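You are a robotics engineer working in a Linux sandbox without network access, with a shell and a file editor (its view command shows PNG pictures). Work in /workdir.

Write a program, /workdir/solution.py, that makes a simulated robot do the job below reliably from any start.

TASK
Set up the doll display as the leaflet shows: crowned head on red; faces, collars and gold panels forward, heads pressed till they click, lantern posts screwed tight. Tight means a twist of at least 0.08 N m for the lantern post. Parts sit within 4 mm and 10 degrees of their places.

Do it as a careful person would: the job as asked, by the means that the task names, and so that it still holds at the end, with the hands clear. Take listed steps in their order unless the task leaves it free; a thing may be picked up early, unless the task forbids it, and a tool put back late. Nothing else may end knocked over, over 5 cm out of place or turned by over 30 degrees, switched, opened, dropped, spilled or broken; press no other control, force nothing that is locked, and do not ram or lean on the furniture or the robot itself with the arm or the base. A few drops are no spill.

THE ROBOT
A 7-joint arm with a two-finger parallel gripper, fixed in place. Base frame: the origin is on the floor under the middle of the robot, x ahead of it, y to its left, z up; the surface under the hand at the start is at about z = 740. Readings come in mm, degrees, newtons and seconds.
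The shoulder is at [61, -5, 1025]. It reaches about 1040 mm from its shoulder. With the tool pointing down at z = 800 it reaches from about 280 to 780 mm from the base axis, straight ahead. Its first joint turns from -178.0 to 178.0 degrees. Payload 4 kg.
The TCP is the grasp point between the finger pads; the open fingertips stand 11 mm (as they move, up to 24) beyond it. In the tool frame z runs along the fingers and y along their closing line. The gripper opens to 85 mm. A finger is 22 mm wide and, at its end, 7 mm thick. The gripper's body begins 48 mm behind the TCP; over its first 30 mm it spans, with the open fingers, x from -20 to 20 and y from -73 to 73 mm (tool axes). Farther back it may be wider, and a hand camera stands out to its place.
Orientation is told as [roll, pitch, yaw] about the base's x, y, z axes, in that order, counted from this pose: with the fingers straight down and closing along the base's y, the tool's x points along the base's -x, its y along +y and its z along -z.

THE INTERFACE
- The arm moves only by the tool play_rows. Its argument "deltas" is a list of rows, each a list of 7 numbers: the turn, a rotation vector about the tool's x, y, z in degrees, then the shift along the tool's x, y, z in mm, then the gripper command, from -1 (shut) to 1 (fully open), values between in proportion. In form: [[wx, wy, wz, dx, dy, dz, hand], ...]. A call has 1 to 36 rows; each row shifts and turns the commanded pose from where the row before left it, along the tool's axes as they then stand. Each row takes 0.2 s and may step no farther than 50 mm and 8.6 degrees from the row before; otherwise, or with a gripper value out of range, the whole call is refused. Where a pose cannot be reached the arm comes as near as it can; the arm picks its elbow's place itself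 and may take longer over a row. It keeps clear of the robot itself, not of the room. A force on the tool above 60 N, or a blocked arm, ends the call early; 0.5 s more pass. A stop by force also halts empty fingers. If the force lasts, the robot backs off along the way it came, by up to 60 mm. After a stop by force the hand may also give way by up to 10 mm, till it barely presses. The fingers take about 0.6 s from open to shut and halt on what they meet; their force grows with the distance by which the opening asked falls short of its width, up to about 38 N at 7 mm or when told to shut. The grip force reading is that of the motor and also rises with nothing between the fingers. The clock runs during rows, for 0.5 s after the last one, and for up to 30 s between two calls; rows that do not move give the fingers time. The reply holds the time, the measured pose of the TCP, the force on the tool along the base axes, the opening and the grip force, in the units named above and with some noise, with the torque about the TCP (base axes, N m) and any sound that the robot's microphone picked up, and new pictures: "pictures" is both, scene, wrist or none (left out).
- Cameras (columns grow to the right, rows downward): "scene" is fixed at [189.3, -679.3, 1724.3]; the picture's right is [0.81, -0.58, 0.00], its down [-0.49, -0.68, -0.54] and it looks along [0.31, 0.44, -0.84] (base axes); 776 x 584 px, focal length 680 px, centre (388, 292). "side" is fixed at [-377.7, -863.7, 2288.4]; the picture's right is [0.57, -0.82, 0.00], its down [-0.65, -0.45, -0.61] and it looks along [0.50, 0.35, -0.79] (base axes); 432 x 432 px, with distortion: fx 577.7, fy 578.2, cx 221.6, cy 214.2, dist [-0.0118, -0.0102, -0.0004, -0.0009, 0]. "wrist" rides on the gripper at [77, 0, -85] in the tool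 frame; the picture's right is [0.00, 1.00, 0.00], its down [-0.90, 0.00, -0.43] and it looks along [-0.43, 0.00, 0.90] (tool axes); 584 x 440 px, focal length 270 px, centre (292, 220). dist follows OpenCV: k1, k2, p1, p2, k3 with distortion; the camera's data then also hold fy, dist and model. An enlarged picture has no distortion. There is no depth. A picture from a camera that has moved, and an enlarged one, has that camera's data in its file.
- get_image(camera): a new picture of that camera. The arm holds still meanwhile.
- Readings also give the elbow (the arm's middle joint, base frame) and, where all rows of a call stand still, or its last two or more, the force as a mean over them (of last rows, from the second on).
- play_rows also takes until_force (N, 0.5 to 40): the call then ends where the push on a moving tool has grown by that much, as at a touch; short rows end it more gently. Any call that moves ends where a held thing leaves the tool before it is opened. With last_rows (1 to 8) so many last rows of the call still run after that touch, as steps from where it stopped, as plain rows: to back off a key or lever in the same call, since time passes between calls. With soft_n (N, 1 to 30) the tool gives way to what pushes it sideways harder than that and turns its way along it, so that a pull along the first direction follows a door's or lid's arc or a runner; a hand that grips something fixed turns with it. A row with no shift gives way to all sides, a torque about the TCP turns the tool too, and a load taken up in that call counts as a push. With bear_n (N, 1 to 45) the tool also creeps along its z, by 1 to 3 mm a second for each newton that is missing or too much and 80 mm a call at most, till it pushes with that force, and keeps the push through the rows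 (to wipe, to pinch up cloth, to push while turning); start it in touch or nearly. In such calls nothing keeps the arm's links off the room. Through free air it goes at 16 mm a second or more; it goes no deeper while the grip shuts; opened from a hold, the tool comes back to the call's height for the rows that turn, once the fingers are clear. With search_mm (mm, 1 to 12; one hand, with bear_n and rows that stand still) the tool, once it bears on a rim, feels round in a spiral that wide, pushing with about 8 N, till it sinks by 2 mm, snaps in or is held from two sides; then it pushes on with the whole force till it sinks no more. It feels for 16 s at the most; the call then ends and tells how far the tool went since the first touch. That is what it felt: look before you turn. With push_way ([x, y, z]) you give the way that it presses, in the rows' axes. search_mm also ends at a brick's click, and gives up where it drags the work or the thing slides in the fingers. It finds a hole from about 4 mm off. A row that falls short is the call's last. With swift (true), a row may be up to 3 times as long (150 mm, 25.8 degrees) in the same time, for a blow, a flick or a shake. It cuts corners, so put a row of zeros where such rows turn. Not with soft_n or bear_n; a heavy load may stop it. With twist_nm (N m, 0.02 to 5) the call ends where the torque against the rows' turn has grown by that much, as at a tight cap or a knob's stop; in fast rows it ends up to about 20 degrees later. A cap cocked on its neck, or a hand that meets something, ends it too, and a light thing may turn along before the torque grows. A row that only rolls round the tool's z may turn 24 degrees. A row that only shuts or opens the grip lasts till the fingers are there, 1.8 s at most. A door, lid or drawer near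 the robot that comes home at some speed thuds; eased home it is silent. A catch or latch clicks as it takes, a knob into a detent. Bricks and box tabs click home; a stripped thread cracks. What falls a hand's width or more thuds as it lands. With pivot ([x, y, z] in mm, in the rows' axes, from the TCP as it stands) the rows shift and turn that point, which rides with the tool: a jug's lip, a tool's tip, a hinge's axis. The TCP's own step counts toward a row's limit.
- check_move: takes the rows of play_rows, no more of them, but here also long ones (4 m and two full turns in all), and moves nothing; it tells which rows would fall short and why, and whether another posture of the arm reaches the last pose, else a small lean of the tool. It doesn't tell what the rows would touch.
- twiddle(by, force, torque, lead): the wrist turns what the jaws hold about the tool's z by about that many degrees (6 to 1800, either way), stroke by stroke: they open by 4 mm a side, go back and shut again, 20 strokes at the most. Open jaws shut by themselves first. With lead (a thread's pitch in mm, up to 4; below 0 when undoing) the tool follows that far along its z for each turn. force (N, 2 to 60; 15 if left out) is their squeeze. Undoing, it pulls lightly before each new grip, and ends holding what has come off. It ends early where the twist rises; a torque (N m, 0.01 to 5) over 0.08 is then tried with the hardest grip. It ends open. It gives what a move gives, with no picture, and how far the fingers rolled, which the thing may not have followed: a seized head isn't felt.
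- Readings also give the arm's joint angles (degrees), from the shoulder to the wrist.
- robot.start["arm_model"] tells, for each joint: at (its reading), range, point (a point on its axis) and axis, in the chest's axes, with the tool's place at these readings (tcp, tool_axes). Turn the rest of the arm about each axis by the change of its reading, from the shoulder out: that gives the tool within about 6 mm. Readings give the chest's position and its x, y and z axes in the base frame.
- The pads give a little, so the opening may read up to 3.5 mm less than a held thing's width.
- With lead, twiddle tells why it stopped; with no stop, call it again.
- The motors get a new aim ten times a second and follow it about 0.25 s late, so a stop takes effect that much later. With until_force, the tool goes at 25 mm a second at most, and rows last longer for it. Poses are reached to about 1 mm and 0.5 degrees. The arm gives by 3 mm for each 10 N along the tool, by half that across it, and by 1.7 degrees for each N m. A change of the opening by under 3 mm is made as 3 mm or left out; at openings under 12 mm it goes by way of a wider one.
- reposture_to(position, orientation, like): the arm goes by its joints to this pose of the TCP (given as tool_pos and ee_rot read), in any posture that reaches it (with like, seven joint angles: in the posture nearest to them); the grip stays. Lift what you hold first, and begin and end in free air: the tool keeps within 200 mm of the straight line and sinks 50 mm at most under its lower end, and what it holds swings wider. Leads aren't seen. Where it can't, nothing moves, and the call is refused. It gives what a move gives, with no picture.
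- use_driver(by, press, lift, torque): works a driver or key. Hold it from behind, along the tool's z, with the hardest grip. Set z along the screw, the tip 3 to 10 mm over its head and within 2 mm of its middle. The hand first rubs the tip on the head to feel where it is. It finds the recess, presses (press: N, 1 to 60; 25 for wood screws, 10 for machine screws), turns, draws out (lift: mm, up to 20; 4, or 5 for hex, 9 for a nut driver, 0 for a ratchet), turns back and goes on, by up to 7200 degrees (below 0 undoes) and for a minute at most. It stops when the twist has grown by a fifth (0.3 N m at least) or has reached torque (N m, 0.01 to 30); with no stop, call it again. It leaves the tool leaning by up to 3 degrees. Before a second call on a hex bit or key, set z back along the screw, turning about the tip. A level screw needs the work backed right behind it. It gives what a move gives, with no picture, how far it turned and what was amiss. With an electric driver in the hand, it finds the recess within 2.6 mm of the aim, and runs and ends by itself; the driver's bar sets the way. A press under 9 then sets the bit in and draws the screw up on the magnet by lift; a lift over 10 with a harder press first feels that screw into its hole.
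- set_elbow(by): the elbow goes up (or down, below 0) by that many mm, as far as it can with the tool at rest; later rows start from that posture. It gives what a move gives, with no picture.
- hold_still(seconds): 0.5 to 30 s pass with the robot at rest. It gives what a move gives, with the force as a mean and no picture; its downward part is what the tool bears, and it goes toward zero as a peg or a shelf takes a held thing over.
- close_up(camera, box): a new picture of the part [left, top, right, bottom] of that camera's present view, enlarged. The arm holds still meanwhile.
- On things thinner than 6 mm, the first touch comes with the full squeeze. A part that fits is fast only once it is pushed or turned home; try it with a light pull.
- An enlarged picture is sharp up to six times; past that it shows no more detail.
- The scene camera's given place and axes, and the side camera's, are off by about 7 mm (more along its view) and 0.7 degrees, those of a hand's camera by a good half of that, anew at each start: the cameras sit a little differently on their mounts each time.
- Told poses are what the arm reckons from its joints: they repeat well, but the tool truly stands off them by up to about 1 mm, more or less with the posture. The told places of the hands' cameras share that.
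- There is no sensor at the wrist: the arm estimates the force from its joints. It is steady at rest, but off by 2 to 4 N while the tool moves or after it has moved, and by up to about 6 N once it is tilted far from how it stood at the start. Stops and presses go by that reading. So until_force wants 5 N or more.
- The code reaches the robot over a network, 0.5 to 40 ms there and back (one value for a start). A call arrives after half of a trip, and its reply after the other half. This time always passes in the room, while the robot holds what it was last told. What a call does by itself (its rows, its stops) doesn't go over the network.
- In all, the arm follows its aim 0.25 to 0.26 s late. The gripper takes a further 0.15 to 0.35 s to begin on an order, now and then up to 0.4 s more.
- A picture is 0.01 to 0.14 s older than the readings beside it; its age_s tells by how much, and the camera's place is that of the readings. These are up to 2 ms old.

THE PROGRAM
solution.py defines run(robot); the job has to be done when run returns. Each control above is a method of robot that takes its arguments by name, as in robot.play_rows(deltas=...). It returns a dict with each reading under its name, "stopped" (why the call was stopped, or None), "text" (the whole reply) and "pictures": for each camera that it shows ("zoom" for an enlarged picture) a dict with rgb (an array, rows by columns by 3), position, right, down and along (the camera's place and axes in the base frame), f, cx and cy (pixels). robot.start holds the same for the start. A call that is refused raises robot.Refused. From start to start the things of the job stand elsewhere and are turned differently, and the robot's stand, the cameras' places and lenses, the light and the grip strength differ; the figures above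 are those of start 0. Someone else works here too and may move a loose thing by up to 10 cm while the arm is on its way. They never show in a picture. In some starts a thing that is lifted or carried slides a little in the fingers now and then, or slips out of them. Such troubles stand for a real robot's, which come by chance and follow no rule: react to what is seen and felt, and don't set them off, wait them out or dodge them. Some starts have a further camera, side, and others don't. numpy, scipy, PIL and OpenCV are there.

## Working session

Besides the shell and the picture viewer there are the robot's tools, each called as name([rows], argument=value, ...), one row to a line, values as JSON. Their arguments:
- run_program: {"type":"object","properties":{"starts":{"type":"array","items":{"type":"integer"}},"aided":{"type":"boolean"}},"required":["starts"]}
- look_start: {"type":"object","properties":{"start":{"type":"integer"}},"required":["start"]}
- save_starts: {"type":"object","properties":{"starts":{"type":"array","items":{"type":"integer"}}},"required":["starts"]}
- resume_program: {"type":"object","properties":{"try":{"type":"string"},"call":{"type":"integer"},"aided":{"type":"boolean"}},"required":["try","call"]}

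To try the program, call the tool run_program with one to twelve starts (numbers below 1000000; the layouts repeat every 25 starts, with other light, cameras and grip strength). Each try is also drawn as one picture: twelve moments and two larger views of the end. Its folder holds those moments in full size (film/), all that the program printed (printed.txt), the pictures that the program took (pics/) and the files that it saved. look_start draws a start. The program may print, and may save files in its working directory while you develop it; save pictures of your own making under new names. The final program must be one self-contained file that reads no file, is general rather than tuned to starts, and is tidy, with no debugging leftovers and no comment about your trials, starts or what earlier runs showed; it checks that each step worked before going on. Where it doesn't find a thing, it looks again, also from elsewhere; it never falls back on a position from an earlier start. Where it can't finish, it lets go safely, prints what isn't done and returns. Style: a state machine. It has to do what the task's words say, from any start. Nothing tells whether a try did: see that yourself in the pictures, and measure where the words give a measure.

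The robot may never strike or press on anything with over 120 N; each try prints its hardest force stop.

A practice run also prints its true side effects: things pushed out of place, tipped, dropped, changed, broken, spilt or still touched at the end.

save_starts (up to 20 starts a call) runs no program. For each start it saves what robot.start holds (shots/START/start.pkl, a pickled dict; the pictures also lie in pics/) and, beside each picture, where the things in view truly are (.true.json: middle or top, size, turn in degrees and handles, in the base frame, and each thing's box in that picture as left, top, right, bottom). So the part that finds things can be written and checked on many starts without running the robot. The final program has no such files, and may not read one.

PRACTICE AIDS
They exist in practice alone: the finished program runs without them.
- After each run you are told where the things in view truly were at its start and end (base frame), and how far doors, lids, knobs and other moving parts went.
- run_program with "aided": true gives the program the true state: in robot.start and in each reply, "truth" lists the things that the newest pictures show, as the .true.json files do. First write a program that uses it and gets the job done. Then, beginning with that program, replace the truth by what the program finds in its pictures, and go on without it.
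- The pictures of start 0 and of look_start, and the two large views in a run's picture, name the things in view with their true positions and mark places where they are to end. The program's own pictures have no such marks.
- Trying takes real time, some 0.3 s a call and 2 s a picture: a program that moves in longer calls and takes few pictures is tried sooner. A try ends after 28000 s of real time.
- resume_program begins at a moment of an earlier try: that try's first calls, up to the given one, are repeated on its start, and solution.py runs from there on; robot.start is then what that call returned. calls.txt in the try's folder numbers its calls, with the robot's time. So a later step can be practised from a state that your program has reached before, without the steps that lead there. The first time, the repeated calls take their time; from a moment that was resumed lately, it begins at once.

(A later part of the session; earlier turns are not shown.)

```bash
cd /workdir && cat src/a_geometry.py src/b_parts.py
```

```text
"""Sets up the doll display as the leaflet shows.

All parts are found by fitting their models to pictures of the hand camera.
Lengths are in mm and angles in degrees; a pose is a 4 x 4 matrix in the base frame.
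"""
import itertools
from dataclasses import dataclass

import cv2
import numpy as np
from scipy import ndimage
from scipy.optimize import least_squares
from scipy.spatial import KDTree
from scipy.spatial.transform import Rotation

TABLE_Z = 740.0
UP = np.array([0.0, 0.0, 1.0])


# ---------------------------------------------------------------------------- poses

def turn(axis, degrees):
    """The pose that turns about a coordinate axis."""
    c, s = np.cos(np.radians(degrees)), np.sin(np.radians(degrees))
    i, j = {"x": (1, 2), "y": (2, 0), "z": (0, 1)}[axis]
    pose = np.eye(4)
    pose[i, i], pose[i, j], pose[j, i], pose[j, j] = c, -s, s, c
    return pose


def shift(x, y=0.0, z=0.0):
    pose = np.eye(4)
    pose[:3, 3] = x, y, z
    return pose


def motion(step):
    """The pose of a shift (step[:3]) and a rotation vector (step[3:]); or the poses of many such steps."""
    step = np.asarray(step, float)
    pose = np.tile(np.eye(4), step.shape[:-1] + (1, 1))
    pose[..., :3, :3] = Rotation.from_rotvec(step[..., 3:], degrees=True).as_matrix()
    pose[..., :3, 3] = step[..., :3]
    return pose


def nudged(pose, step):
    """The pose shifted along, and turned in place about, the base axes."""
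    out = pose.copy()
    out[:3, :3] = motion(step)[:3, :3] @ pose[:3, :3]
    out[:3, 3] += step[:3]
    return out


def difference(pose, origin):
    """The step with which nudged() takes origin to pose."""
    rotation = Rotation.from_matrix(pose[:3, :3] @ origin[:3, :3].T)
    return np.r_[pose[:3, 3] - origin[:3, 3], rotation.as_rotvec(degrees=True)]


def inverse(pose):
    return np.linalg.inv(pose)


def apply(pose, points):
    return np.asarray(points, float) @ pose[:3, :3].T + pose[:3, 3]


def unit(vectors):
    return vectors / np.maximum(np.linalg.norm(vectors, axis=-1, keepdims=True), 1e-9)


def angle_between(a, b):
    return np.degrees(np.arccos(np.clip(unit(a) @ unit(b), -1, 1)))


def heading(vector):
    return np.degrees(np.arctan2(vector[1], vector[0]))


def lean(pose):
    return angle_between(pose[:3, 2], UP)


def wrap(degrees, period=360.0):
    return (degrees + period / 2) % period - period / 2


# ---------------------------------------------------------------------------- solids

def outline(corners, spacing=2.0, closed=True):
    """Points along a polygon, clear of its corners, and their tangents."""
    corners = np.asarray(corners, float)
    ends = np.roll(corners, -1, axis=0)
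    points, tangents = [], []
    for a, b in list(zip(corners, ends))[:None if closed else -1]:
        count = int(np.clip(np.linalg.norm(b - a) / spacing, 5, 40))
        points.append(a + np.outer(np.arange(1, count + 1) / (count + 1), b - a))
        tangents.append(np.tile(unit(b - a), (count, 1)))
    return np.vstack(points), np.vstack(tangents)


def rectangle(width, depth, pose):
    return outline(apply(pose, [(x * width / 2, y * depth / 2, 0) for x, y in ((-1, -1), (1, -1), (1, 1), (-1, 1))]))


def circle(radius, pose):
    angles = np.linspace(0, 2 * np.pi, int(np.clip(4 * radius, 24, 60)), endpoint=False)
    spokes = np.c_[np.cos(angles), np.sin(angles), 0 * angles]
    return apply(pose, radius * spokes), np.cross(UP, spokes) @ pose[:3, :3].T


class Box:
    """A block that stands on the origin of its pose."""

    def __init__(self, size, material, pose=np.eye(4), crisp=True):
        self.half = np.asarray(size, float) / 2
        self.material, self.crisp = material, crisp
        self.pose = pose @ shift(0, 0, self.half[2])
        self.local = inverse(self.pose)
        self.centre, self.radius = self.pose[:3, 3], np.linalg.norm(self.half)
        self.corners = self.half * np.array(list(itertools.product((-1, 1), repeat=3)))

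    def contains(self, points):
        return (np.abs(apply(self.local, points)) < self.half - 0.3).all(axis=-1)

    def surface(self, spacing):
        """Rows of point, normal and area; and the material of each row."""
        rows = []
        for k in range(3):
            i, j = (k + 1) % 3, (k + 2) % 3
            counts = np.ceil(2 * self.half / spacing).astype(int)
            u, v = np.meshgrid(*[((np.arange(counts[n]) + 0.5) / counts[n] * 2 - 1) * self.half[n] for n in (i, j)])
            for side in (-1, 1):
                face = np.zeros((u.size, 7))
                face[:, i], face[:, j], face[:, k], face[:, 3 + k] = u.ravel(), v.ravel(), side * self.half[k], side
                face[:, 6] = 4 * self.half[i] * self.half[j] / u.size
                rows.append(face)
        rows = np.vstack(rows)
        rows[:, :3], rows[:, 3:6] = apply(self.pose, rows[:, :3]), rows[:, 3:6] @ self.pose[:3, :3].T
        return rows, [self.material] * len(rows)

    def edges(self, eye):
        x, y, z = self.half
        lines = [rectangle(2 * x, 2 * y, self.pose @ shift(0, 0, h)) for h in (-z, z)]
        return lines + [outline(apply(self.pose, [(i, j, -z), (i, j, z)]), closed=False) for i in (-x, x) for j in (-y, y)]


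class Lathe:
    """A solid of revolution. Each row of its profile, from the bottom up, is a radius, a height
    and the material of the band that begins there."""

    def __init__(self, profile, pose=np.eye(4), crisp=True):
        self.corners = np.array([row[:2] for row in profile], float)
        self.materials = [row[2] for row in profile[:-1]]
        self.pose, self.local, self.crisp = pose, inverse(pose), crisp
        along = unit(np.diff(self.corners, axis=0))
        self.normals = np.c_[along[:, 1], -along[:, 0]]
        low, high = self.corners[:, 1].min(), self.corners[:, 1].max()
        self.centre = apply(pose, [0, 0, (low + high) / 2])
        self.radius = np.hypot(self.corners[:, 0].max(), (high - low) / 2)
        self.rim = self.bands(2.0)

    def contains(self, points):
        local = apply(self.local, points)
        return np.hypot(local[..., 0], local[..., 1]) + 0.3 < np.interp(
            local[..., 2], self.corners[:, 1] + np.linspace(0.3, -0.3, len(self.corners)) * (self.corners[:, 0] == 0),
            self.corners[:, 0], left=0, right=0)

    def bands(self, spacing):
        """Rows of radius, height, normal (two columns), length and band along the profile."""
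        rows = []
        for k, (a, b) in enumerate(zip(self.corners, self.corners[1:])):
            length = np.linalg.norm(b - a)
            count = int(np.ceil(length / spacing))
            rows += [[*(a + (b - a) * (n + 0.5) / count), *self.normals[k], length / count, k] for n in range(count)]
        return np.array(rows)

    def surface(self, spacing):
        rows, materials = [], []
        for r, z, out, up, length, band in self.bands(spacing):
            count = int(np.ceil(2 * np.pi * r / spacing))
            angles = (np.arange(count) + z) * 2 * np.pi / count
            c, s, one = np.cos(angles), np.sin(angles), np.ones(count)
            rows.append(np.c_[r * c, r * s, z * one, out * c, out * s, up * one, 2 * np.pi * r * length / count * one])
            materials += [self.materials[int(band)]] * count
        rows = np.vstack(rows)
        rows[:, :3], rows[:, 3:6] = apply(self.pose, rows[:, :3]), rows[:, 3:6] @ self.pose[:3, :3].T
        return rows, materials

    def edges(self, eye):
        """The sharp rings, and the limb as it is seen from the eye."""
        sharp = np.sum(self.normals[1:] * self.normals[:-1], axis=1) < 0.9
        lines = [circle(r, self.pose @ shift(0, 0, z)) for r, z in self.corners[1:-1][sharp]]
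        eye = apply(self.local, eye)
        angles = np.linspace(0, 2 * np.pi, 61)[:, None]
        r, z, out, up = self.rim[:, :4].T
        c, s, one = np.cos(angles), np.sin(angles), np.ones_like(angles)
        grid = np.stack([r * c, r * s, z * one, out * c, out * s, up * one], axis=-1)
        facing = np.sum(grid[..., 3:] * (eye - grid[..., :3]), axis=-1)
        smooth = np.sum(self.rim[1:, 2:4] * self.rim[:-1, 2:4], axis=1) >= 0.9
        for a, b, allowed in ((np.s_[:-1], np.s_[1:], True), (np.s_[:, :-1], np.s_[:, 1:], smooth)):
            crossing = (facing[a] * facing[b] < 0) & allowed
            share = (facing[a][crossing] / (facing[a] - facing[b])[crossing])[:, None]
            limb = grid[a][crossing] * (1 - share) + grid[b][crossing] * share
            tangents = unit(np.cross(limb[:, 3:], eye - limb[:, :3]))
            lines.append((apply(self.pose, limb[:, :3]), tangents @ self.pose[:3, :3].T))
        return lines


def rod(radius, height, material, pose=np.eye(4), chamfer=0.01, crisp=True):
    return Lathe([(0, 0, material), (radius, 0, material), (radius, height - chamfer, material),
                  (radius - chamfer, height, material), (0, height, material)], pose, crisp)


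def arc(radius, half_height, centre, low, high, material, count=14):
    """The profile of a spheroid between two heights."""
    angles = np.linspace(*np.arcsin(np.clip((np.array([low, high]) - centre) / half_height, -1, 1)), count + 1)
    return [(round(radius * np.cos(a), 6), centre + half_height * np.sin(a), material) for a in angles]


def hidden(solids, points, eye):
    """Which points have one of the solids between them and the eye."""
    behind = np.zeros(len(points), bool)
    rays, lengths = unit(eye - points), np.linalg.norm(eye - points, axis=1)
    for solid in solids:
        nearest = np.sum((solid.centre - points) * rays, axis=1)
        miss = np.linalg.norm(points + nearest[:, None] * rays - solid.centre, axis=1)
        near = ~behind & (miss < solid.radius) & (nearest > -solid.radius)
        if near.any():
            first = np.maximum(nearest[near] - solid.radius, 0.8)
            last = np.minimum(nearest[near] + solid.radius, lengths[near])
            steps = first[:, None] + np.outer(last - first, np.linspace(0, 1, 40) ** 1.3)
            behind[near] = solid.contains(points[near, None] + steps[..., None] * rays[near, None]).any(axis=1)
    return behind


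class Shape:
    """A rigid thing: solids, printed or cut lines (marks), and a paint that overrides materials."""

    def __init__(self, solids, marks=(), paint=None):
        self.solids, self.marks, self.paint = solids, list(marks), paint
        self.sampled = {}
        points = self.surface(4.0)[0]
        self.bounds = np.array([points.min(axis=0), points.max(axis=0)])
        self.centre = self.bounds.mean(axis=0)
        self.radius = np.linalg.norm(points - self.centre, axis=1).max()
        self.hull = points[np.unique((points @ np.array(list(itertools.product(range(-2, 3), repeat=3))).T).argmax(axis=0))]

    def edges(self, eye):
        """The points and tangents of the edges that show from the eye."""
        lines = self.marks + [line for solid in self.solids if solid.crisp for line in solid.edges(eye)]
        points, tangents = (np.vstack(column) for column in zip(*lines))
        shown = ~hidden(self.solids, points, eye)
        return points[shown], tangents[shown]

    def surface(self, spacing):
        """Points, normals, areas and materials of the outer surface."""
        if spacing not in self.sampled:
            patches = [solid.surface(spacing) for solid in self.solids]
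            rows = np.vstack([patch[0] for patch in patches])
            materials = np.array(sum((patch[1] for patch in patches), []), object)
            outer = ~np.any([solid.contains(rows[:, :3] + 0.8 * rows[:, 3:6]) for solid in self.solids], axis=0)
            rows, materials = rows[outer], materials[outer]
            if self.paint:
                self.paint(*rows[:, :3].T, materials)
            self.sampled[spacing] = rows[:, :3], rows[:, 3:6], rows[:, 6], materials
        return self.sampled[spacing]


# ---------------------------------------------------------------------------- the kit
# A part's origin is the middle of the face that it is seated on; z is up and -y is its front.

def bearing(x, y):
    """The angle round a part, counted from its front."""
    return np.degrees(np.arctan2(x, -y))


def curve(points):
    points = np.asarray(points, float)
    return points, unit(np.gradient(points, axis=0))


def around(radius, angle, z):
    """The points at these radii, bearings and heights."""
    radius, angle, z = np.broadcast_arrays(radius, np.radians(angle), z)
    return np.c_[radius * np.sin(angle), -radius * np.cos(angle), z]


def bore(radius, chamfer, height):
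    """The marks of a chamfered round hole through a part."""
    return [circle(r, shift(0, 0, z)) for r, z in ((radius + chamfer, 0), (radius + chamfer, height))]


def square_bore(width, height):
    return [rectangle(width, width, shift(0, 0, z)) for z in (0, height)]


def tub_shape():
    def paint(x, y, z, material):
        material[np.hypot(x, y) < 4.2] = "any"

    hoops = [circle(14 + 3 * z / 26, shift(0, 0, z)) for z in (4.7, 6.3, 18.7, 20.3)]
    wall = Lathe([(0, 0, "wood"), (14, 0, "wood"), (17, 26, "wood"), (0, 26, "wood")])
    return Shape([wall], bore(4.2, 1.05, 26) + hoops, paint)


def post_shape():
    return Shape([Lathe([(0, 0, "black"), (12.35, 0, "black"), (12.35, 7.5, "black"), (9.15, 13.7, "black"),
                         (6.7, 13.7, "black"), (6.7, 58, "gold"), (10.8, 64, "gold"), (2.85, 64, "gold"),
                         (2.85, 82.9, "gold"), (2.05, 83.7, "gold"), (0, 83.7, "gold")])])


def mat_shape():
    def paint(x, y, z, material):
        material[(abs(y) > 23.7) | (np.maximum(abs(x), abs(y)) < 4.5)] = "any"

    return Shape([Box((69.6, 47.6, 13.7), "rush")], square_bore(8.85, 13.7), paint)


def body_shape(cloth):
    def girth(z):
        return 25.9 * np.sqrt(1 - ((z - 14) / 31) ** 2)

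    def collar(angle):
        return 27.5 + 14 * abs(angle) / 87

    def paint(x, y, z, material):
        angle = bearing(x, y)
        robe = material == cloth
        material[robe & (abs(angle) < 45) & (z < 22)] = "any"
        material[robe & (abs(angle) < 87) & (abs(z - collar(angle) + 3.7) < 1.2)] = "gold"
        material[robe & (abs(angle) < 87) & (abs(z - collar(angle)) < 1.2)] = "white"
        material[np.maximum(abs(x), abs(y)) < 4.3] = "any"

    heights = np.linspace(16, 41, 22)
    seams = [curve(around(girth(heights) + 0.3, angle + np.degrees(side / girth(heights)), heights))
             for angle in (-150, -90, 90, 150) for side in (-0.55, 0.55)]
    robe = Lathe([(0, 0, "any")] + arc(25.9, 23, 14, 0, 14, cloth, 5)[:-1] + arc(25.9, 31, 14, 14, 42.9, cloth)[:-1]
                 + [(9.3, 43.2, "wood"), (0, 43.2, "wood")])
    return Shape([robe], square_bore(8.55, 43.2) + seams, paint)


def head_shape(headgear, nape):
    """nape is the height at which the hair ends behind."""
    def girth(z):
        return np.sqrt(14.7 ** 2 - (z - 15.8) ** 2)

    def paint(x, y, z, material):
        material[(material == "black") & (z < np.where(abs(bearing(x, y)) < 62, 21.7, nape))] = "white"

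    heights = np.linspace(nape + 1, 21, 14)
    hairline = [curve(around(girth(heights), side, heights)) for side in (-62, 62)]
    hairline += [curve(around(girth(21.7), np.linspace(-58, 58, 24), 21.7))]
    if nape > 4:
        hairline += [curve(around(girth(nape), np.linspace(66, 294, 36), nape))]
    neck = Lathe([(0, -13.5, "wood"), (3.2, -13.5, "wood"), (4, -12.5, "wood"), (4, 0, "white"), (8, 0, "white"),
                  (8, 3.2, "white"), (0, 3.2, "white")])
    return Shape([neck, Lathe(arc(14.7, 14.7, 15.8, 1.1, 30.5, "black", 20))] + headgear, hairline, paint)


def crown():
    spikes = rod(7.5, 7, "any", shift(0, 0, 35.2), crisp=False)
    return [Lathe([(0, 29, "gold"), (6.2, 29, "gold"), (8.75, 35.2, "gold"), (0, 35.2, "gold")]), spikes]


def cap():
    tail = Box((7, 2.2, 19), "black", shift(0, 5, 33.4))
    return [Lathe([(0, 29, "black"), (7, 29, "black"), (5.3, 36, "black"), (0, 36, "black")]), tail]


def globe_shape():
    def paint(x, y, z, material):
        material[np.hypot(x, y) < 4] = "any"

    paper = Lathe([(0, 0, "white")] + arc(21, 21, 17, 0, 34, "white") + [(0, 34, "white")])
    return Shape([paper], bore(3.35, 1.05, 34), paint)


def tree_shape(leaves):
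    return Shape([rod(3.9, 31, "bark"), Lathe(arc(20, 20, 49.5, 29.5, 69.5, leaves, 20))])


def panel_shape():
    def paint(x, y, z, material):
        material[(y < -2.8) & (abs(x) < 37) & (abs(z - 62.2) < 58)] = "gilt"

    return Shape([Box((81.7, 5.8, 124.5), "black")], paint=paint)


STUDS = [shift(x, -8) for x in (-133, 133)]
DOWELS = [shift(x, -60) for x in (-82, 82)]
PEGS = [shift(x, 8) for x in (-42, 42)]
SLOTS = [shift(0, 72), shift(-87.75, 56.05) @ turn("z", 20), shift(87.75, 56.05) @ turn("z", -20)]
BLOCK_HOLES = [shift(x, y, 20) for x in (-30, 30) for y in (-30, 30)]
RACK_SLOTS = [shift(0, y, 4) for y in (-50, 0, 50)]


def plinth_shape():
    """The origin is the middle of the felt."""
    def paint(x, y, z, material):
        material[(abs(z) < 0.1) & (abs(x) < 154) & (abs(y) < 84)] = "felt"

    solids = [Box((320, 180, 24), "black", shift(0, 0, -24), crisp=False)]
    solids += [rod(3, 11.6, "gold", stud, 0.9) for stud in STUDS] + [rod(4, 9.2, "wood", dowel, 0.7) for dowel in DOWELS]
    solids += [Box((8.4, 8.4, 30), "wood", peg) for peg in PEGS] + [Box((90, 16, 15.3), "black", slot) for slot in SLOTS]
    return Shape(solids, [rectangle(308, 168.2, np.eye(4))], paint)


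def leaflet_shape():
    """The origin is the middle of the lower edge."""
    def paint(x, y, z, material):
        material[(z > 14) & (z < 75) & (abs(x) < 60) | (z > 14) & (z < 60) & (abs(x + 135) < 40)] = "any"
        material[(x > 78) & (x < 200) & (z > 10) & (z < 66) & (y < z * np.tan(np.radians(30.5)) + 1)] = "felt"

    board = Box((420, 12, 300), "white", turn("x", -30.5) @ shift(0, 6), crisp=False)
    return Shape([board], [rectangle(420, 300, turn("x", 59.5) @ shift(0, 150))], paint)


@dataclass(frozen=True)
class Grip:
    """A way to pinch a part across its axis."""
    height: float
    width: float
    depths: tuple                  # how far the fingertips may pass the axis, the best first
    yaws: tuple = ()               # of the tool about the part's axis; any if none is given
    pitches: tuple = (0, 135)      # the least and the most between the tool's axis and the part's

    def tool(self, yaw, pitch):
        """The tool's pose in the part's frame."""
        return tool_at((0, 0, self.height), yaw, pitch) @ shift(0, 0, self.depths[0] - fingertip(self.width))


@dataclass(eq=False)
class Kind:
    name: str
    shape: Shape
    colour: str                    # the material by which it is spotted
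    period: float = 0              # the turn after which it looks the same; 0 if it is round
    grips: tuple = ()
    lead: float = 0                # how far above its seat it meets what holds it
    rests: tuple = (np.eye(4),)    # how it can lie on a flat top
    usual: int = 1                 # how many of these ways, counted from the first, it comes in
    proud: float = 0               # how far above its seat it stands till it is pressed or screwed

    def __post_init__(self):
        points, _, areas, materials = self.shape.surface(4.0)
        self.patch = np.average(points, axis=0, weights=areas * (materials == self.colour))
        self.patch_radius = np.sqrt(areas[materials == self.colour].sum()) / 3


@dataclass(eq=False)
class Thing:
    kind: Kind
    place: np.ndarray = None       # its pose in the frame of its holder, or in the base frame; None if unknown
    holder: object = None          # the thing or the arm that it moves with

    @property
    def known(self):
        return self.place is not None and getattr(self.holder, "known", True)

    @property
    def pose(self):
        return self.place if self.holder is None else self.holder.pose @ self.place

    @pose.setter
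    def pose(self, pose):
        self.place = pose if self.holder is None else inverse(self.holder.pose) @ pose

    @property
    def centre(self):
        return apply(self.pose, self.kind.shape.centre)

    def hand_over(self, holder):
        pose, self.holder = self.pose, holder
        self.pose = pose


def lying(tilt, height, radius, roll=0.0):
    """A part tipped by an angle, with its axis this radius above the top at this height on it."""
    return shift(0, 0, radius) @ turn("x", tilt) @ shift(0, 0, -height) @ turn("z", roll)


def body_kind(name, cloth):
    return Kind(name, body_shape(cloth), cloth, 360, (Grip(14, 51.8, (10, 7)),), 18.5,
                (np.eye(4), lying(180, 21.6, 21.6), lying(90, 14, 25.9)))


def head_kind(name, shape):
    rests = tuple(lying(tilt, 15.8, 14.7, roll) for tilt in (90, 70, 110) for roll in range(90, 450, 45))
    return Kind(name, shape, "black", 360, (Grip(15.8, 29.4, (12, 8, 5)),), 13.5, rests, 8, 3.6)


def tree_kind(name, leaves):
    return Kind(name, tree_shape(leaves), leaves, 0, (Grip(49.5, 40, (15, 10, 6)),), 16.8, (np.eye(4), lying(71, 49.5, 20)))


PLINTH = Kind("plinth", plinth_shape(), "felt", 360, rests=(shift(0, 0, 24),))
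LEAFLET = Kind("leaflet", leaflet_shape(), "felt", 360)
BLOCK = Kind("block", Shape([Box((110, 110, 20), "wood")], [circle(4.45, hole) for hole in BLOCK_HOLES]), "wood", 90)
RACK = Kind("rack", Shape([Box((106.6, 136.3, 26), "wood")]), "wood", 360)
TUB = Kind("tub", tub_shape(), "wood", 0, (Grip(24, 34, (18, 14, 10, 6)),), 9.2,
           (np.eye(4), lying(180, 13, 13), lying(83.4, 13, 15.4)))
POST = Kind("lantern post", post_shape(), "black", 0,
            (Grip(63, 21.6, (10, 6), pitches=(0, 40)), Grip(38, 13.4, (10, 6, 4, 2), pitches=(32, 135))), 11.6,
            (lying(91.3, 38, 11.5), np.eye(4)), proud=3.3)
MAT = Kind("mat", mat_shape(), "rush", 180,
           (Grip(7, 47.6, (4.5, 2, 0, -2), (0, 180)), Grip(7, 69.6, (4.5, 2, 0, -2), (90, 270))), 32,
           (np.eye(4), lying(90, 6.85, 23.8)))
BLUE_BODY, RED_BODY = body_kind("blue body", "blue"), body_kind("red body", "red")
CAPPED_HEAD = head_kind("capped head", head_shape(cap(), 9.7))
CROWNED_HEAD = head_kind("crowned head", head_shape(crown(), 3.2))
GLOBE = Kind("lantern globe", globe_shape(), "white", 0, (Grip(17, 42, (13, 10, 7)),), 19.7, (np.eye(4), lying(90, 17, 21)))
GREEN_TREE, PINK_TREE = tree_kind("green tree", "green"), tree_kind("pink tree", "pink")
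PANEL = Kind("screen panel", panel_shape(), "black", 360,
             (Grip(108, 5.8, (10,), (0, 180)), Grip(108, 81.7, (8, 0), (90, 270))), 15,
             (lying(90, 62, 2.9), lying(-90, 62, 2.9)))

HEADS = (CAPPED_HEAD, CROWNED_HEAD)
TREES = (GREEN_TREE, PINK_TREE)

# The parts in the order of the leaflet's steps, with their places on the plinth.
LEAFLET_ORDER = [
    *[(TUB, seat) for seat in DOWELS],
    *[(POST, seat) for seat in STUDS],
    *[(MAT, seat) for seat in PEGS],
    *[(kind, shift(0, 0, 13.7) @ seat) for kind, seat in zip((BLUE_BODY, RED_BODY), PEGS)],
    *[(kind, shift(0, 0, 56.9) @ seat) for kind, seat in zip(HEADS, PEGS)],
    *[(GLOBE, shift(0, 0, 64) @ seat) for seat in STUDS],
    *[(kind, shift(0, 0, 9.2) @ seat) for kind, seat in zip(TREES, DOWELS)],
    *[(PANEL, seat) for seat in SLOTS],
]


def alike(kind, pose):
    """Poses in which a part looks the same."""
    return [pose @ turn("z", angle) for angle in np.arange(0, 360, kind.period or 15)]


def matched(kind, pose, reference):
    """Of the poses in which a part looks the same, the one that is nearest to the reference."""
    between = inverse(pose) @ reference
    angle = heading([between[0, 0] + between[1, 1], between[1, 0] - between[0, 1]])
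    return pose @ turn("z", angle - (wrap(angle, kind.period) if kind.period else 0))


def mismatch(kind, pose, reference):
    """The distance and the angle between two poses of a part, as far as they show."""
    middles = [apply(p, (0, 0, kind.shape.centre[2])) for p in (pose, reference)]
    return np.linalg.norm(np.subtract(*middles)), np.linalg.norm(difference(matched(kind, pose, reference), reference)[3:])
```

```bash
cd /workdir && cat src/c_arm.py src/e_plan.py
```

```text
# ---------------------------------------------------------------------------- the arm
# A posture holds the joints 1, 2, 4, 5, 6 and 7, with the elbow in the arm's upright plane.

SHOULDER = np.array([60.0, 0.0, 1024.7])
UPPER_ARM, FOREARM, WRIST = 420.8, 314.3, 309.5
LIMITS = np.array([[-110, 0, 20, -125, 14, -160], [130, 110, 138, 125, 108, 160]], float)
FULL_GAP = 85.0
FLIP = turn("y", 180)
CAMERA = shift(77, 0, -85) @ turn("y", -25.52) @ turn("z", 90)


class Trouble(Exception):
    """A step did not go as it should."""


def tool_at(point, yaw, pitch=0.0):
    """The tool's pose; with a positive pitch the fingers swing toward the camera's side."""
    return shift(*point) @ turn("z", yaw) @ turn("y", pitch) @ FLIP


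def raised(pose, height):
    return shift(0, 0, height) @ pose


def posture(pose):
    """The posture that gives this pose of the tool, or comes nearest to it."""
    wrist = pose[:3, 3] - WRIST * pose[:3, 2] - SHOULDER
    span = np.clip(np.linalg.norm(wrist), UPPER_ARM - FOREARM + 1, UPPER_ARM + FOREARM - 1e-3)
    swing = heading(wrist)
    elbow = np.degrees(np.arccos((span ** 2 - UPPER_ARM ** 2 - FOREARM ** 2) / (2 * UPPER_ARM * FOREARM)))
    lift = np.degrees(np.arctan2(np.hypot(*wrist[:2]), wrist[2])
                      - np.arccos((UPPER_ARM ** 2 + span ** 2 - FOREARM ** 2) / (2 * UPPER_ARM * span)))
    hand = turn("y", -lift - elbow) @ turn("z", -swing) @ pose
    return np.array([swing, lift, elbow, -heading(hand[:2, 2]), np.degrees(np.arccos(np.clip(hand[2, 2], -1, 1))),
                     -heading([hand[2, 0], -hand[2, 1]])])


def tool_pose(q):
    return (shift(*SHOULDER) @ turn("z", q[0]) @ turn("y", q[1]) @ shift(0, 0, UPPER_ARM) @ turn("y", q[2])
            @ shift(0, 0, FOREARM) @ turn("z", -q[3]) @ turn("y", q[4]) @ turn("z", 180 - q[5]) @ shift(0, 0, WRIST))


def strain(pose):
    """How near a pose comes to the joints' limits; infinite beyond them."""
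    share = np.abs(2 * (posture(pose) - LIMITS[0]) / (LIMITS[1] - LIMITS[0]) - 1)
    return np.inf if share.max() > 1 else np.sum(share[2:] ** 4)


def fingertip(gap):
    """How far the fingertips stand beyond the TCP."""
    return np.sqrt(57.15 ** 2 - (37.6 - (FULL_GAP - gap) / 2) ** 2) - 32


def hand_boxes(gap):
    """The hand as boxes (low and high corner) in the tool's frame; all are mirrored in y."""
    y, z = gap / 2, fingertip(gap)
    return np.array([[(-11, y, z - 38), (11, y + 7.5, z)],
                     [(-13, y + 4, z - 38), (13, y + 14, z - 9)],
                     [(-20, y + 2, z - 58), (20, y + 33, z - 37)],
                     [(-22, 0, -105), (22, 62 + gap / 6, z - 52)],
                     [(-64, 0, -140), (46, 44, -78)],
                     [(46, 0, -125), (106, 20, -74)],
                     [(40, 0, -205), (92, 53, -130)],
                     [(-58, 0, -370), (58, 58, -130)]], float)


class Arm:
    """Moves the robot by poses, and keeps its latest readings."""

    def __init__(self, robot):
        self.robot, self.opening = robot, FULL_GAP
        self.read(robot.start)
        self.aim = self.pose

    def read(self, reply):
        self.reply, self.gap, self.joints = reply, reply["finger_gap"], np.array(reply["joint angles"])
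        self.pose = shift(*reply["tool_pos"])
        self.pose[:3, :3] = Rotation.from_euler("xyz", reply["ee_rot"], degrees=True).as_matrix() @ FLIP[:3, :3]

    def follow(self, path, stride=48.0, sweep=8.4, rest=0, **options):
        """Goes straight from pose to pose. False if a force or a twist ended the move early."""
        rows, at, hand = [], self.aim, float(2 * self.opening / FULL_GAP - 1)
        for pose in path:
            step = difference(pose, at)
            count = int(max(np.linalg.norm(step[:3]) / stride, np.linalg.norm(step[3:]) / sweep)) + 1
            for _ in range(count):
                local = step.reshape(2, 3)[::-1] @ at[:3, :3] / count
                rows.append(local.ravel().tolist() + [hand])
                at = nudged(at, step / count)
        rows += [[0.0] * 6 + [hand]] * rest
        for first in range(0, len(rows), 36):
            self.read(self.robot.play_rows(deltas=rows[first:first + 36], **options))
            short = any(key.startswith("out of reach") for key in self.reply)
            if short or self.reply["stopped"]:
                self.aim = self.pose
                if short:
                    raise Trouble("a pose was out of reach")
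                return False
        # The robot does not tell its commanded pose, so the one kept here is drawn toward the readings.
        self.aim = nudged(at, (1.0 if "bear_n" in options else 0.25) * difference(self.pose, at))
        return True

    def go(self, pose, **options):
        return self.follow([pose], **options)

    def settle(self, pose, **options):
        """Goes to a pose, and corrects what it misses it by."""
        self.go(pose, **options)
        if np.abs(difference(self.pose, pose)).max() > 0.5:
            self.aim = self.pose
            self.go(pose)

    def set_fingers(self, gap, rest=1):
        self.opening = min(gap, FULL_GAP)
        self.follow([], rest=rest)

    def straighten(self):
        """Brings the elbow back into the arm's upright plane."""
        if np.abs(self.joints[4:] - posture(self.pose)[3:]).max() > 22:
            self.read(self.robot.set_elbow(by=200))
            self.aim = self.pose

    def picture(self, box=None):
        """A picture of the hand camera, or an enlarged part of one."""
        reply = self.robot.get_image(camera="wrist") if box is None else self.robot.close_up(camera="wrist", box=box)
        if "tool_pos" in reply:
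            self.read(reply)
        return reply["pictures"]["wrist" if box is None else "zoom"]

    def reposture(self, pose):
        """Goes to a pose by the joints, into its plain posture."""
        orientation = Rotation.from_matrix((pose @ FLIP)[:3, :3]).as_euler("xyz", degrees=True)
        self.read(self.robot.reposture_to(position=pose[:3, 3].tolist(), orientation=orientation.tolist(),
                                          like=np.insert(posture(pose), 2, 0).tolist()))
        self.aim = self.pose


# ---------------------------------------------------------------------------- planning

NEAR = 1.5          # the least room between the fingers and anything else, at a part
FREE = 14.0         # the least room on the way
APPROACH = 55.0     # the height from which a part is approached, and to which the hand withdraws
SLACK = 11.0        # how far the fingers open between two strokes of screwing
HOVER = 16.0        # how far above its holder a part is looked at


class Obstacles:
    """The table and the surfaces of things."""

    def __init__(self, things):
        clouds = [apply(thing.pose, thing.kind.shape.surface(4.0)[0]) for thing in things]
        self.points = np.vstack([np.empty((0, 3))] + clouds).astype(np.float32)

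    def room(self, pose, boxes, table=True):
        """The distance between boxes at a pose and the nearest obstacle, up to 30 mm."""
        reach = np.abs(boxes[:, :, 1]).max(axis=1)
        spans = np.stack([boxes[:, :, 0], np.c_[-reach, reach], boxes[:, :, 2]], axis=-1)
        middle, half = apply(pose, spans.mean(axis=1)), (spans[:, 1] - spans[:, 0]) / 2 @ np.abs(pose[:3, :3].T)
        low, high = (middle - half).min(axis=0), (middle + half).max(axis=0)
        near = self.points[self.points[:, 2] > low[2] - 30]
        near = near[(near[:, 0] > low[0] - 30) & (near[:, 0] < high[0] + 30)
                    & (near[:, 1] > low[1] - 30) & (near[:, 1] < high[1] + 30)]
        x, y, z = apply(inverse(pose), near).T
        y = np.abs(y)
        room = min(30.0, low[2] - TABLE_Z) if table else 30.0
        for (x0, y0, z0), (x1, y1, z1) in boxes:
            across = y - y1 if y0 <= 0 else np.maximum(y0 - y, y - y1)
            distance = np.maximum(np.maximum(np.maximum(x0 - x, x - x1), np.maximum(z0 - z, z - z1)), across)
            room = distance.min(initial=room)
        return room

    def room_above(self, pose, gap, height, least):
        """The least room for the hand between a pose and a height above it."""
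        boxes, room = hand_boxes(gap), np.inf
        for rise in np.linspace(0, height, int(height / 12) + 2):
            room = min(room, self.room(raised(pose, rise), boxes))
            if room < least:
                break
        return room


def swing(start, end, density=1):
    """The poses on the way between two postures, a row apart or closer."""
    a, b = posture(start), posture(end)
    coarse = [tool_pose(q) for q in np.linspace(a, b, 7)]
    steps = np.array([difference(p, q) for p, q in zip(coarse, coarse[1:])])
    rows = 6 * max(np.linalg.norm(steps[:, :3], axis=1).max() / 46, np.linalg.norm(steps[:, 3:], axis=1).max() / 8)
    return [tool_pose(q) for q in np.linspace(a, b, density * int(rows + 1) + 1)[1:]]


def route(start, end, obstacles, gap, load=None):
    """A free way between two poses of the tool; load is a held part with its pose in the tool's frame."""
    boxes = hand_boxes(gap)

    def room(pose):
        hand = obstacles.room(pose, boxes)
        return hand if load is None else min(hand, obstacles.room(pose @ load.pose, load.kind.shape.bounds[None]))

    def ways_out(pose):
        """Ways from a pose into free air: straight up, then by drawing the arm in."""
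        ways, least = [], min(room(pose) - 0.5, NEAR)
        for height in range(0, 201, 20):
            top = raised(pose, height)
            if height and (np.isinf(strain(top)) or room(top) < least):
                break
            if room(top) >= FREE:
                ways.append([top] if height else [])
        ways = ways[:2] + ways[3::2]
        for way in ways[:2] + ways[-1:]:
            last = (way or [pose])[-1]
            q = posture(last)
            for share in (0.35, 0.7, 1.0):
                path = swing(last, tool_pose(q + share * (np.array([q[0], 10, 80, 0, 90, q[5]]) - q)))
                if min(map(room, path)) >= FREE:
                    ways.append(way + path)
        return [[pose] + way for way in ways]

    def length(path):
        return sum(np.linalg.norm(p[:3, 3] - q[:3, 3]) for p, q in zip(path, path[1:]))

    pairs = list(itertools.product(ways_out(start), ways_out(end)))
    for out, back in sorted(pairs, key=lambda pair: length(pair[0]) + length(pair[1])):
        if all(room(pose) >= FREE for pose in swing(out[-1], back[-1], 2)):
            return out[1:] + swing(out[-1], back[-1]) + back[-2::-1]
    raise Trouble("there is no free way")


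def viewpoints(target, distance, spin=0.0, tilts=(10, 20, 30, 40, 0)):
    """Poses within reach from which the camera sees a point, above the fingers."""
    for tilt in tilts:
        tool = tool_at((0, 0, 0), heading(target - SHOULDER) + 180, tilt) @ turn("z", spin)
        tool = shift(*target - apply(tool @ CAMERA, distance * unit(np.array([0, -0.3, 1.0])))) @ tool
        if np.isfinite(strain(tool)):
            yield tool


def survey_poses(offset=0.0):
    """An outer and an inner sweep, which show all of the table that the arm reaches."""
    bearings, poses = np.arange(-70, 81, 30) + offset, []
    for radius, distance, tilt, sweep in ((730, 440, 25, bearings), (450, 420, 10, bearings[::-1])):
        for angle in sweep:
            poses += viewpoints(apply(shift(*SHOULDER[:2]) @ turn("z", angle), (radius, 0, TABLE_Z)), distance, tilts=[tilt])
    return poses


@dataclass
class Transfer:
    grip: Grip
    grasp: np.ndarray  # the tool's pose in the part's frame
    goal: np.ndarray
    gaps: tuple        # the fingers' openings before the part is taken and after it is set down
    cost: float


def grasps(kind, pose):
    """The grasps of a part at this pose in which the fingers close about level and point downward."""
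    up = pose[2, :3]
    level = heading(up) if np.hypot(up[0], up[1]) > 0.1 else 0.0
    for grip in kind.grips:
        for yaw in grip.yaws or level + np.arange(0, 360, 15):
            if abs(turn("z", yaw)[:3, 1] @ up) < 0.2:
                for pitch in np.arange(-135, 136, 7.5):
                    if grip.pitches[0] <= abs(pitch) <= grip.pitches[1] and grip.tool(yaw, pitch)[:3, 2] @ up < -0.4:
                        yield grip, grip.tool(yaw, pitch)


def awkwardness(tool):
    """What speaks against working at this pose of the tool, and rising from it."""
    return max(strain(tool), strain(raised(tool, APPROACH))) + ((180 - lean(tool)) / 35) ** 2


def stance(thing, tool, width, obstacles, least):
    """The best opening of the fingers round a part, and the room that they have then."""
    own, options = Obstacles([thing]), [(-1.0, 0.0)]
    if obstacles.room(tool, hand_boxes(width)) >= least and own.room(tool, hand_boxes(width + 4)) >= least - NEAR:
        for gap in sorted({min(width + slack, FULL_GAP) for slack in (7, 13, 22)}):
            room = own.room_above(tool, gap, APPROACH, least)
            if room >= least:
                options.append((min(room, obstacles.room_above(tool, gap, APPROACH, least) + 0.01 * room), gap))
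    return max(options)[::-1]


def plan_transfer(thing, goals, others, held=None):
    """The best way to take a part and set it at one of these poses in one grasp, if there is any.
    held is the grip of a part that is in the hand already."""
    kind, obstacles, options, least = thing.kind, Obstacles(others), [], 0.1 if held else NEAR
    for grip, grasp in [(held, inverse(thing.place))] if held else grasps(kind, thing.pose):
        cost = 0 if held else awkwardness(thing.pose @ grasp) + kind.grips.index(grip)
        for goal in goals if np.isfinite(cost) else ():
            tool = goal @ grasp
            if abs(tool[2, 1]) < 0.3 and tool[2, 2] < -0.4:
                options.append((cost + awkwardness(tool), grip, grasp, goal))
    best, stances = None, {}
    for cost, grip, grasp, goal in sorted(options, key=lambda option: option[0]):
        if cost > (best.cost if best else 1e9) - 0.3:
            break
        for rank, depth in enumerate(grip.depths[:1 if held else None]):
            deep, ends = grasp @ shift(0, 0, depth - grip.depths[0]), []
            for pose in [goal] if held else [thing.pose, goal]:
                key = (pose @ deep).round(1).tobytes()
                if key not in stances:
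                    stances[key] = stance(Thing(kind, pose), pose @ deep, grip.width, obstacles, least)
                if stances[key][1] < least:
                    break
                ends.append(stances[key])
            else:
                total = cost + 0.3 * rank + sum(2 / room - 0.18 for _, room in ends)
                if best is None or total < best.cost:
                    best = Transfer(grip, deep, goal, (ends[0][0], ends[-1][0]), total)
    return best


def free_spots(near, things, table):
    """Two places on the table with room around them, in easy reach and not far from a point."""
    grid = floor_plan(0)[::5, ::5].reshape(-1, 3)
    grid = grid[[inset(table, point) > 70 for point in grid]]
    clearance = KDTree(Obstacles(things).points[:, :2]).query(grid[:, :2])[0]
    worth = np.minimum(clearance, 110) - 0.25 * abs(np.linalg.norm((grid - SHOULDER)[:, :2], axis=1) - 520) \
        - 0.02 * np.linalg.norm(grid - near, axis=1)
    first = grid[worth.argmax()]
    return first, grid[(worth - 1000 * (np.linalg.norm(grid - first, axis=1) < 150)).argmax()]


def plan_strokes(post, others):
    """The pitch of the tool and its yaws, from first to last, for the strokes that screw a post down."""
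    grip, obstacles, options = POST.grips[0], Obstacles(others), []
    boxes, yaws = hand_boxes(grip.width + SLACK), np.arange(720, 0, -7.5)
    for pitch in (0, 10, 20, 30, 37, -10, -20, -30, -37):
        tools = [post.pose @ grip.tool(yaw, pitch) for yaw in yaws[:48]]
        free = [np.isfinite(strain(tool)) and obstacles.room(tool, boxes) > 5 for tool in tools] * 2
        for first in range(48):
            if free[first] and np.isfinite(strain(raised(tools[first], APPROACH))):
                count = min((free[first:] + [False]).index(False), 37)
                options.append((count * (1 if pitch else 2.5) - 0.1 * abs(pitch), pitch, yaws[first:first + count]))
    _, pitch, yaws = max(options, key=lambda option: option[0], default=(0, 0, ()))
    if len(yaws) < 5:
        raise Trouble("there is no room to turn the post")
    return pitch, yaws
```

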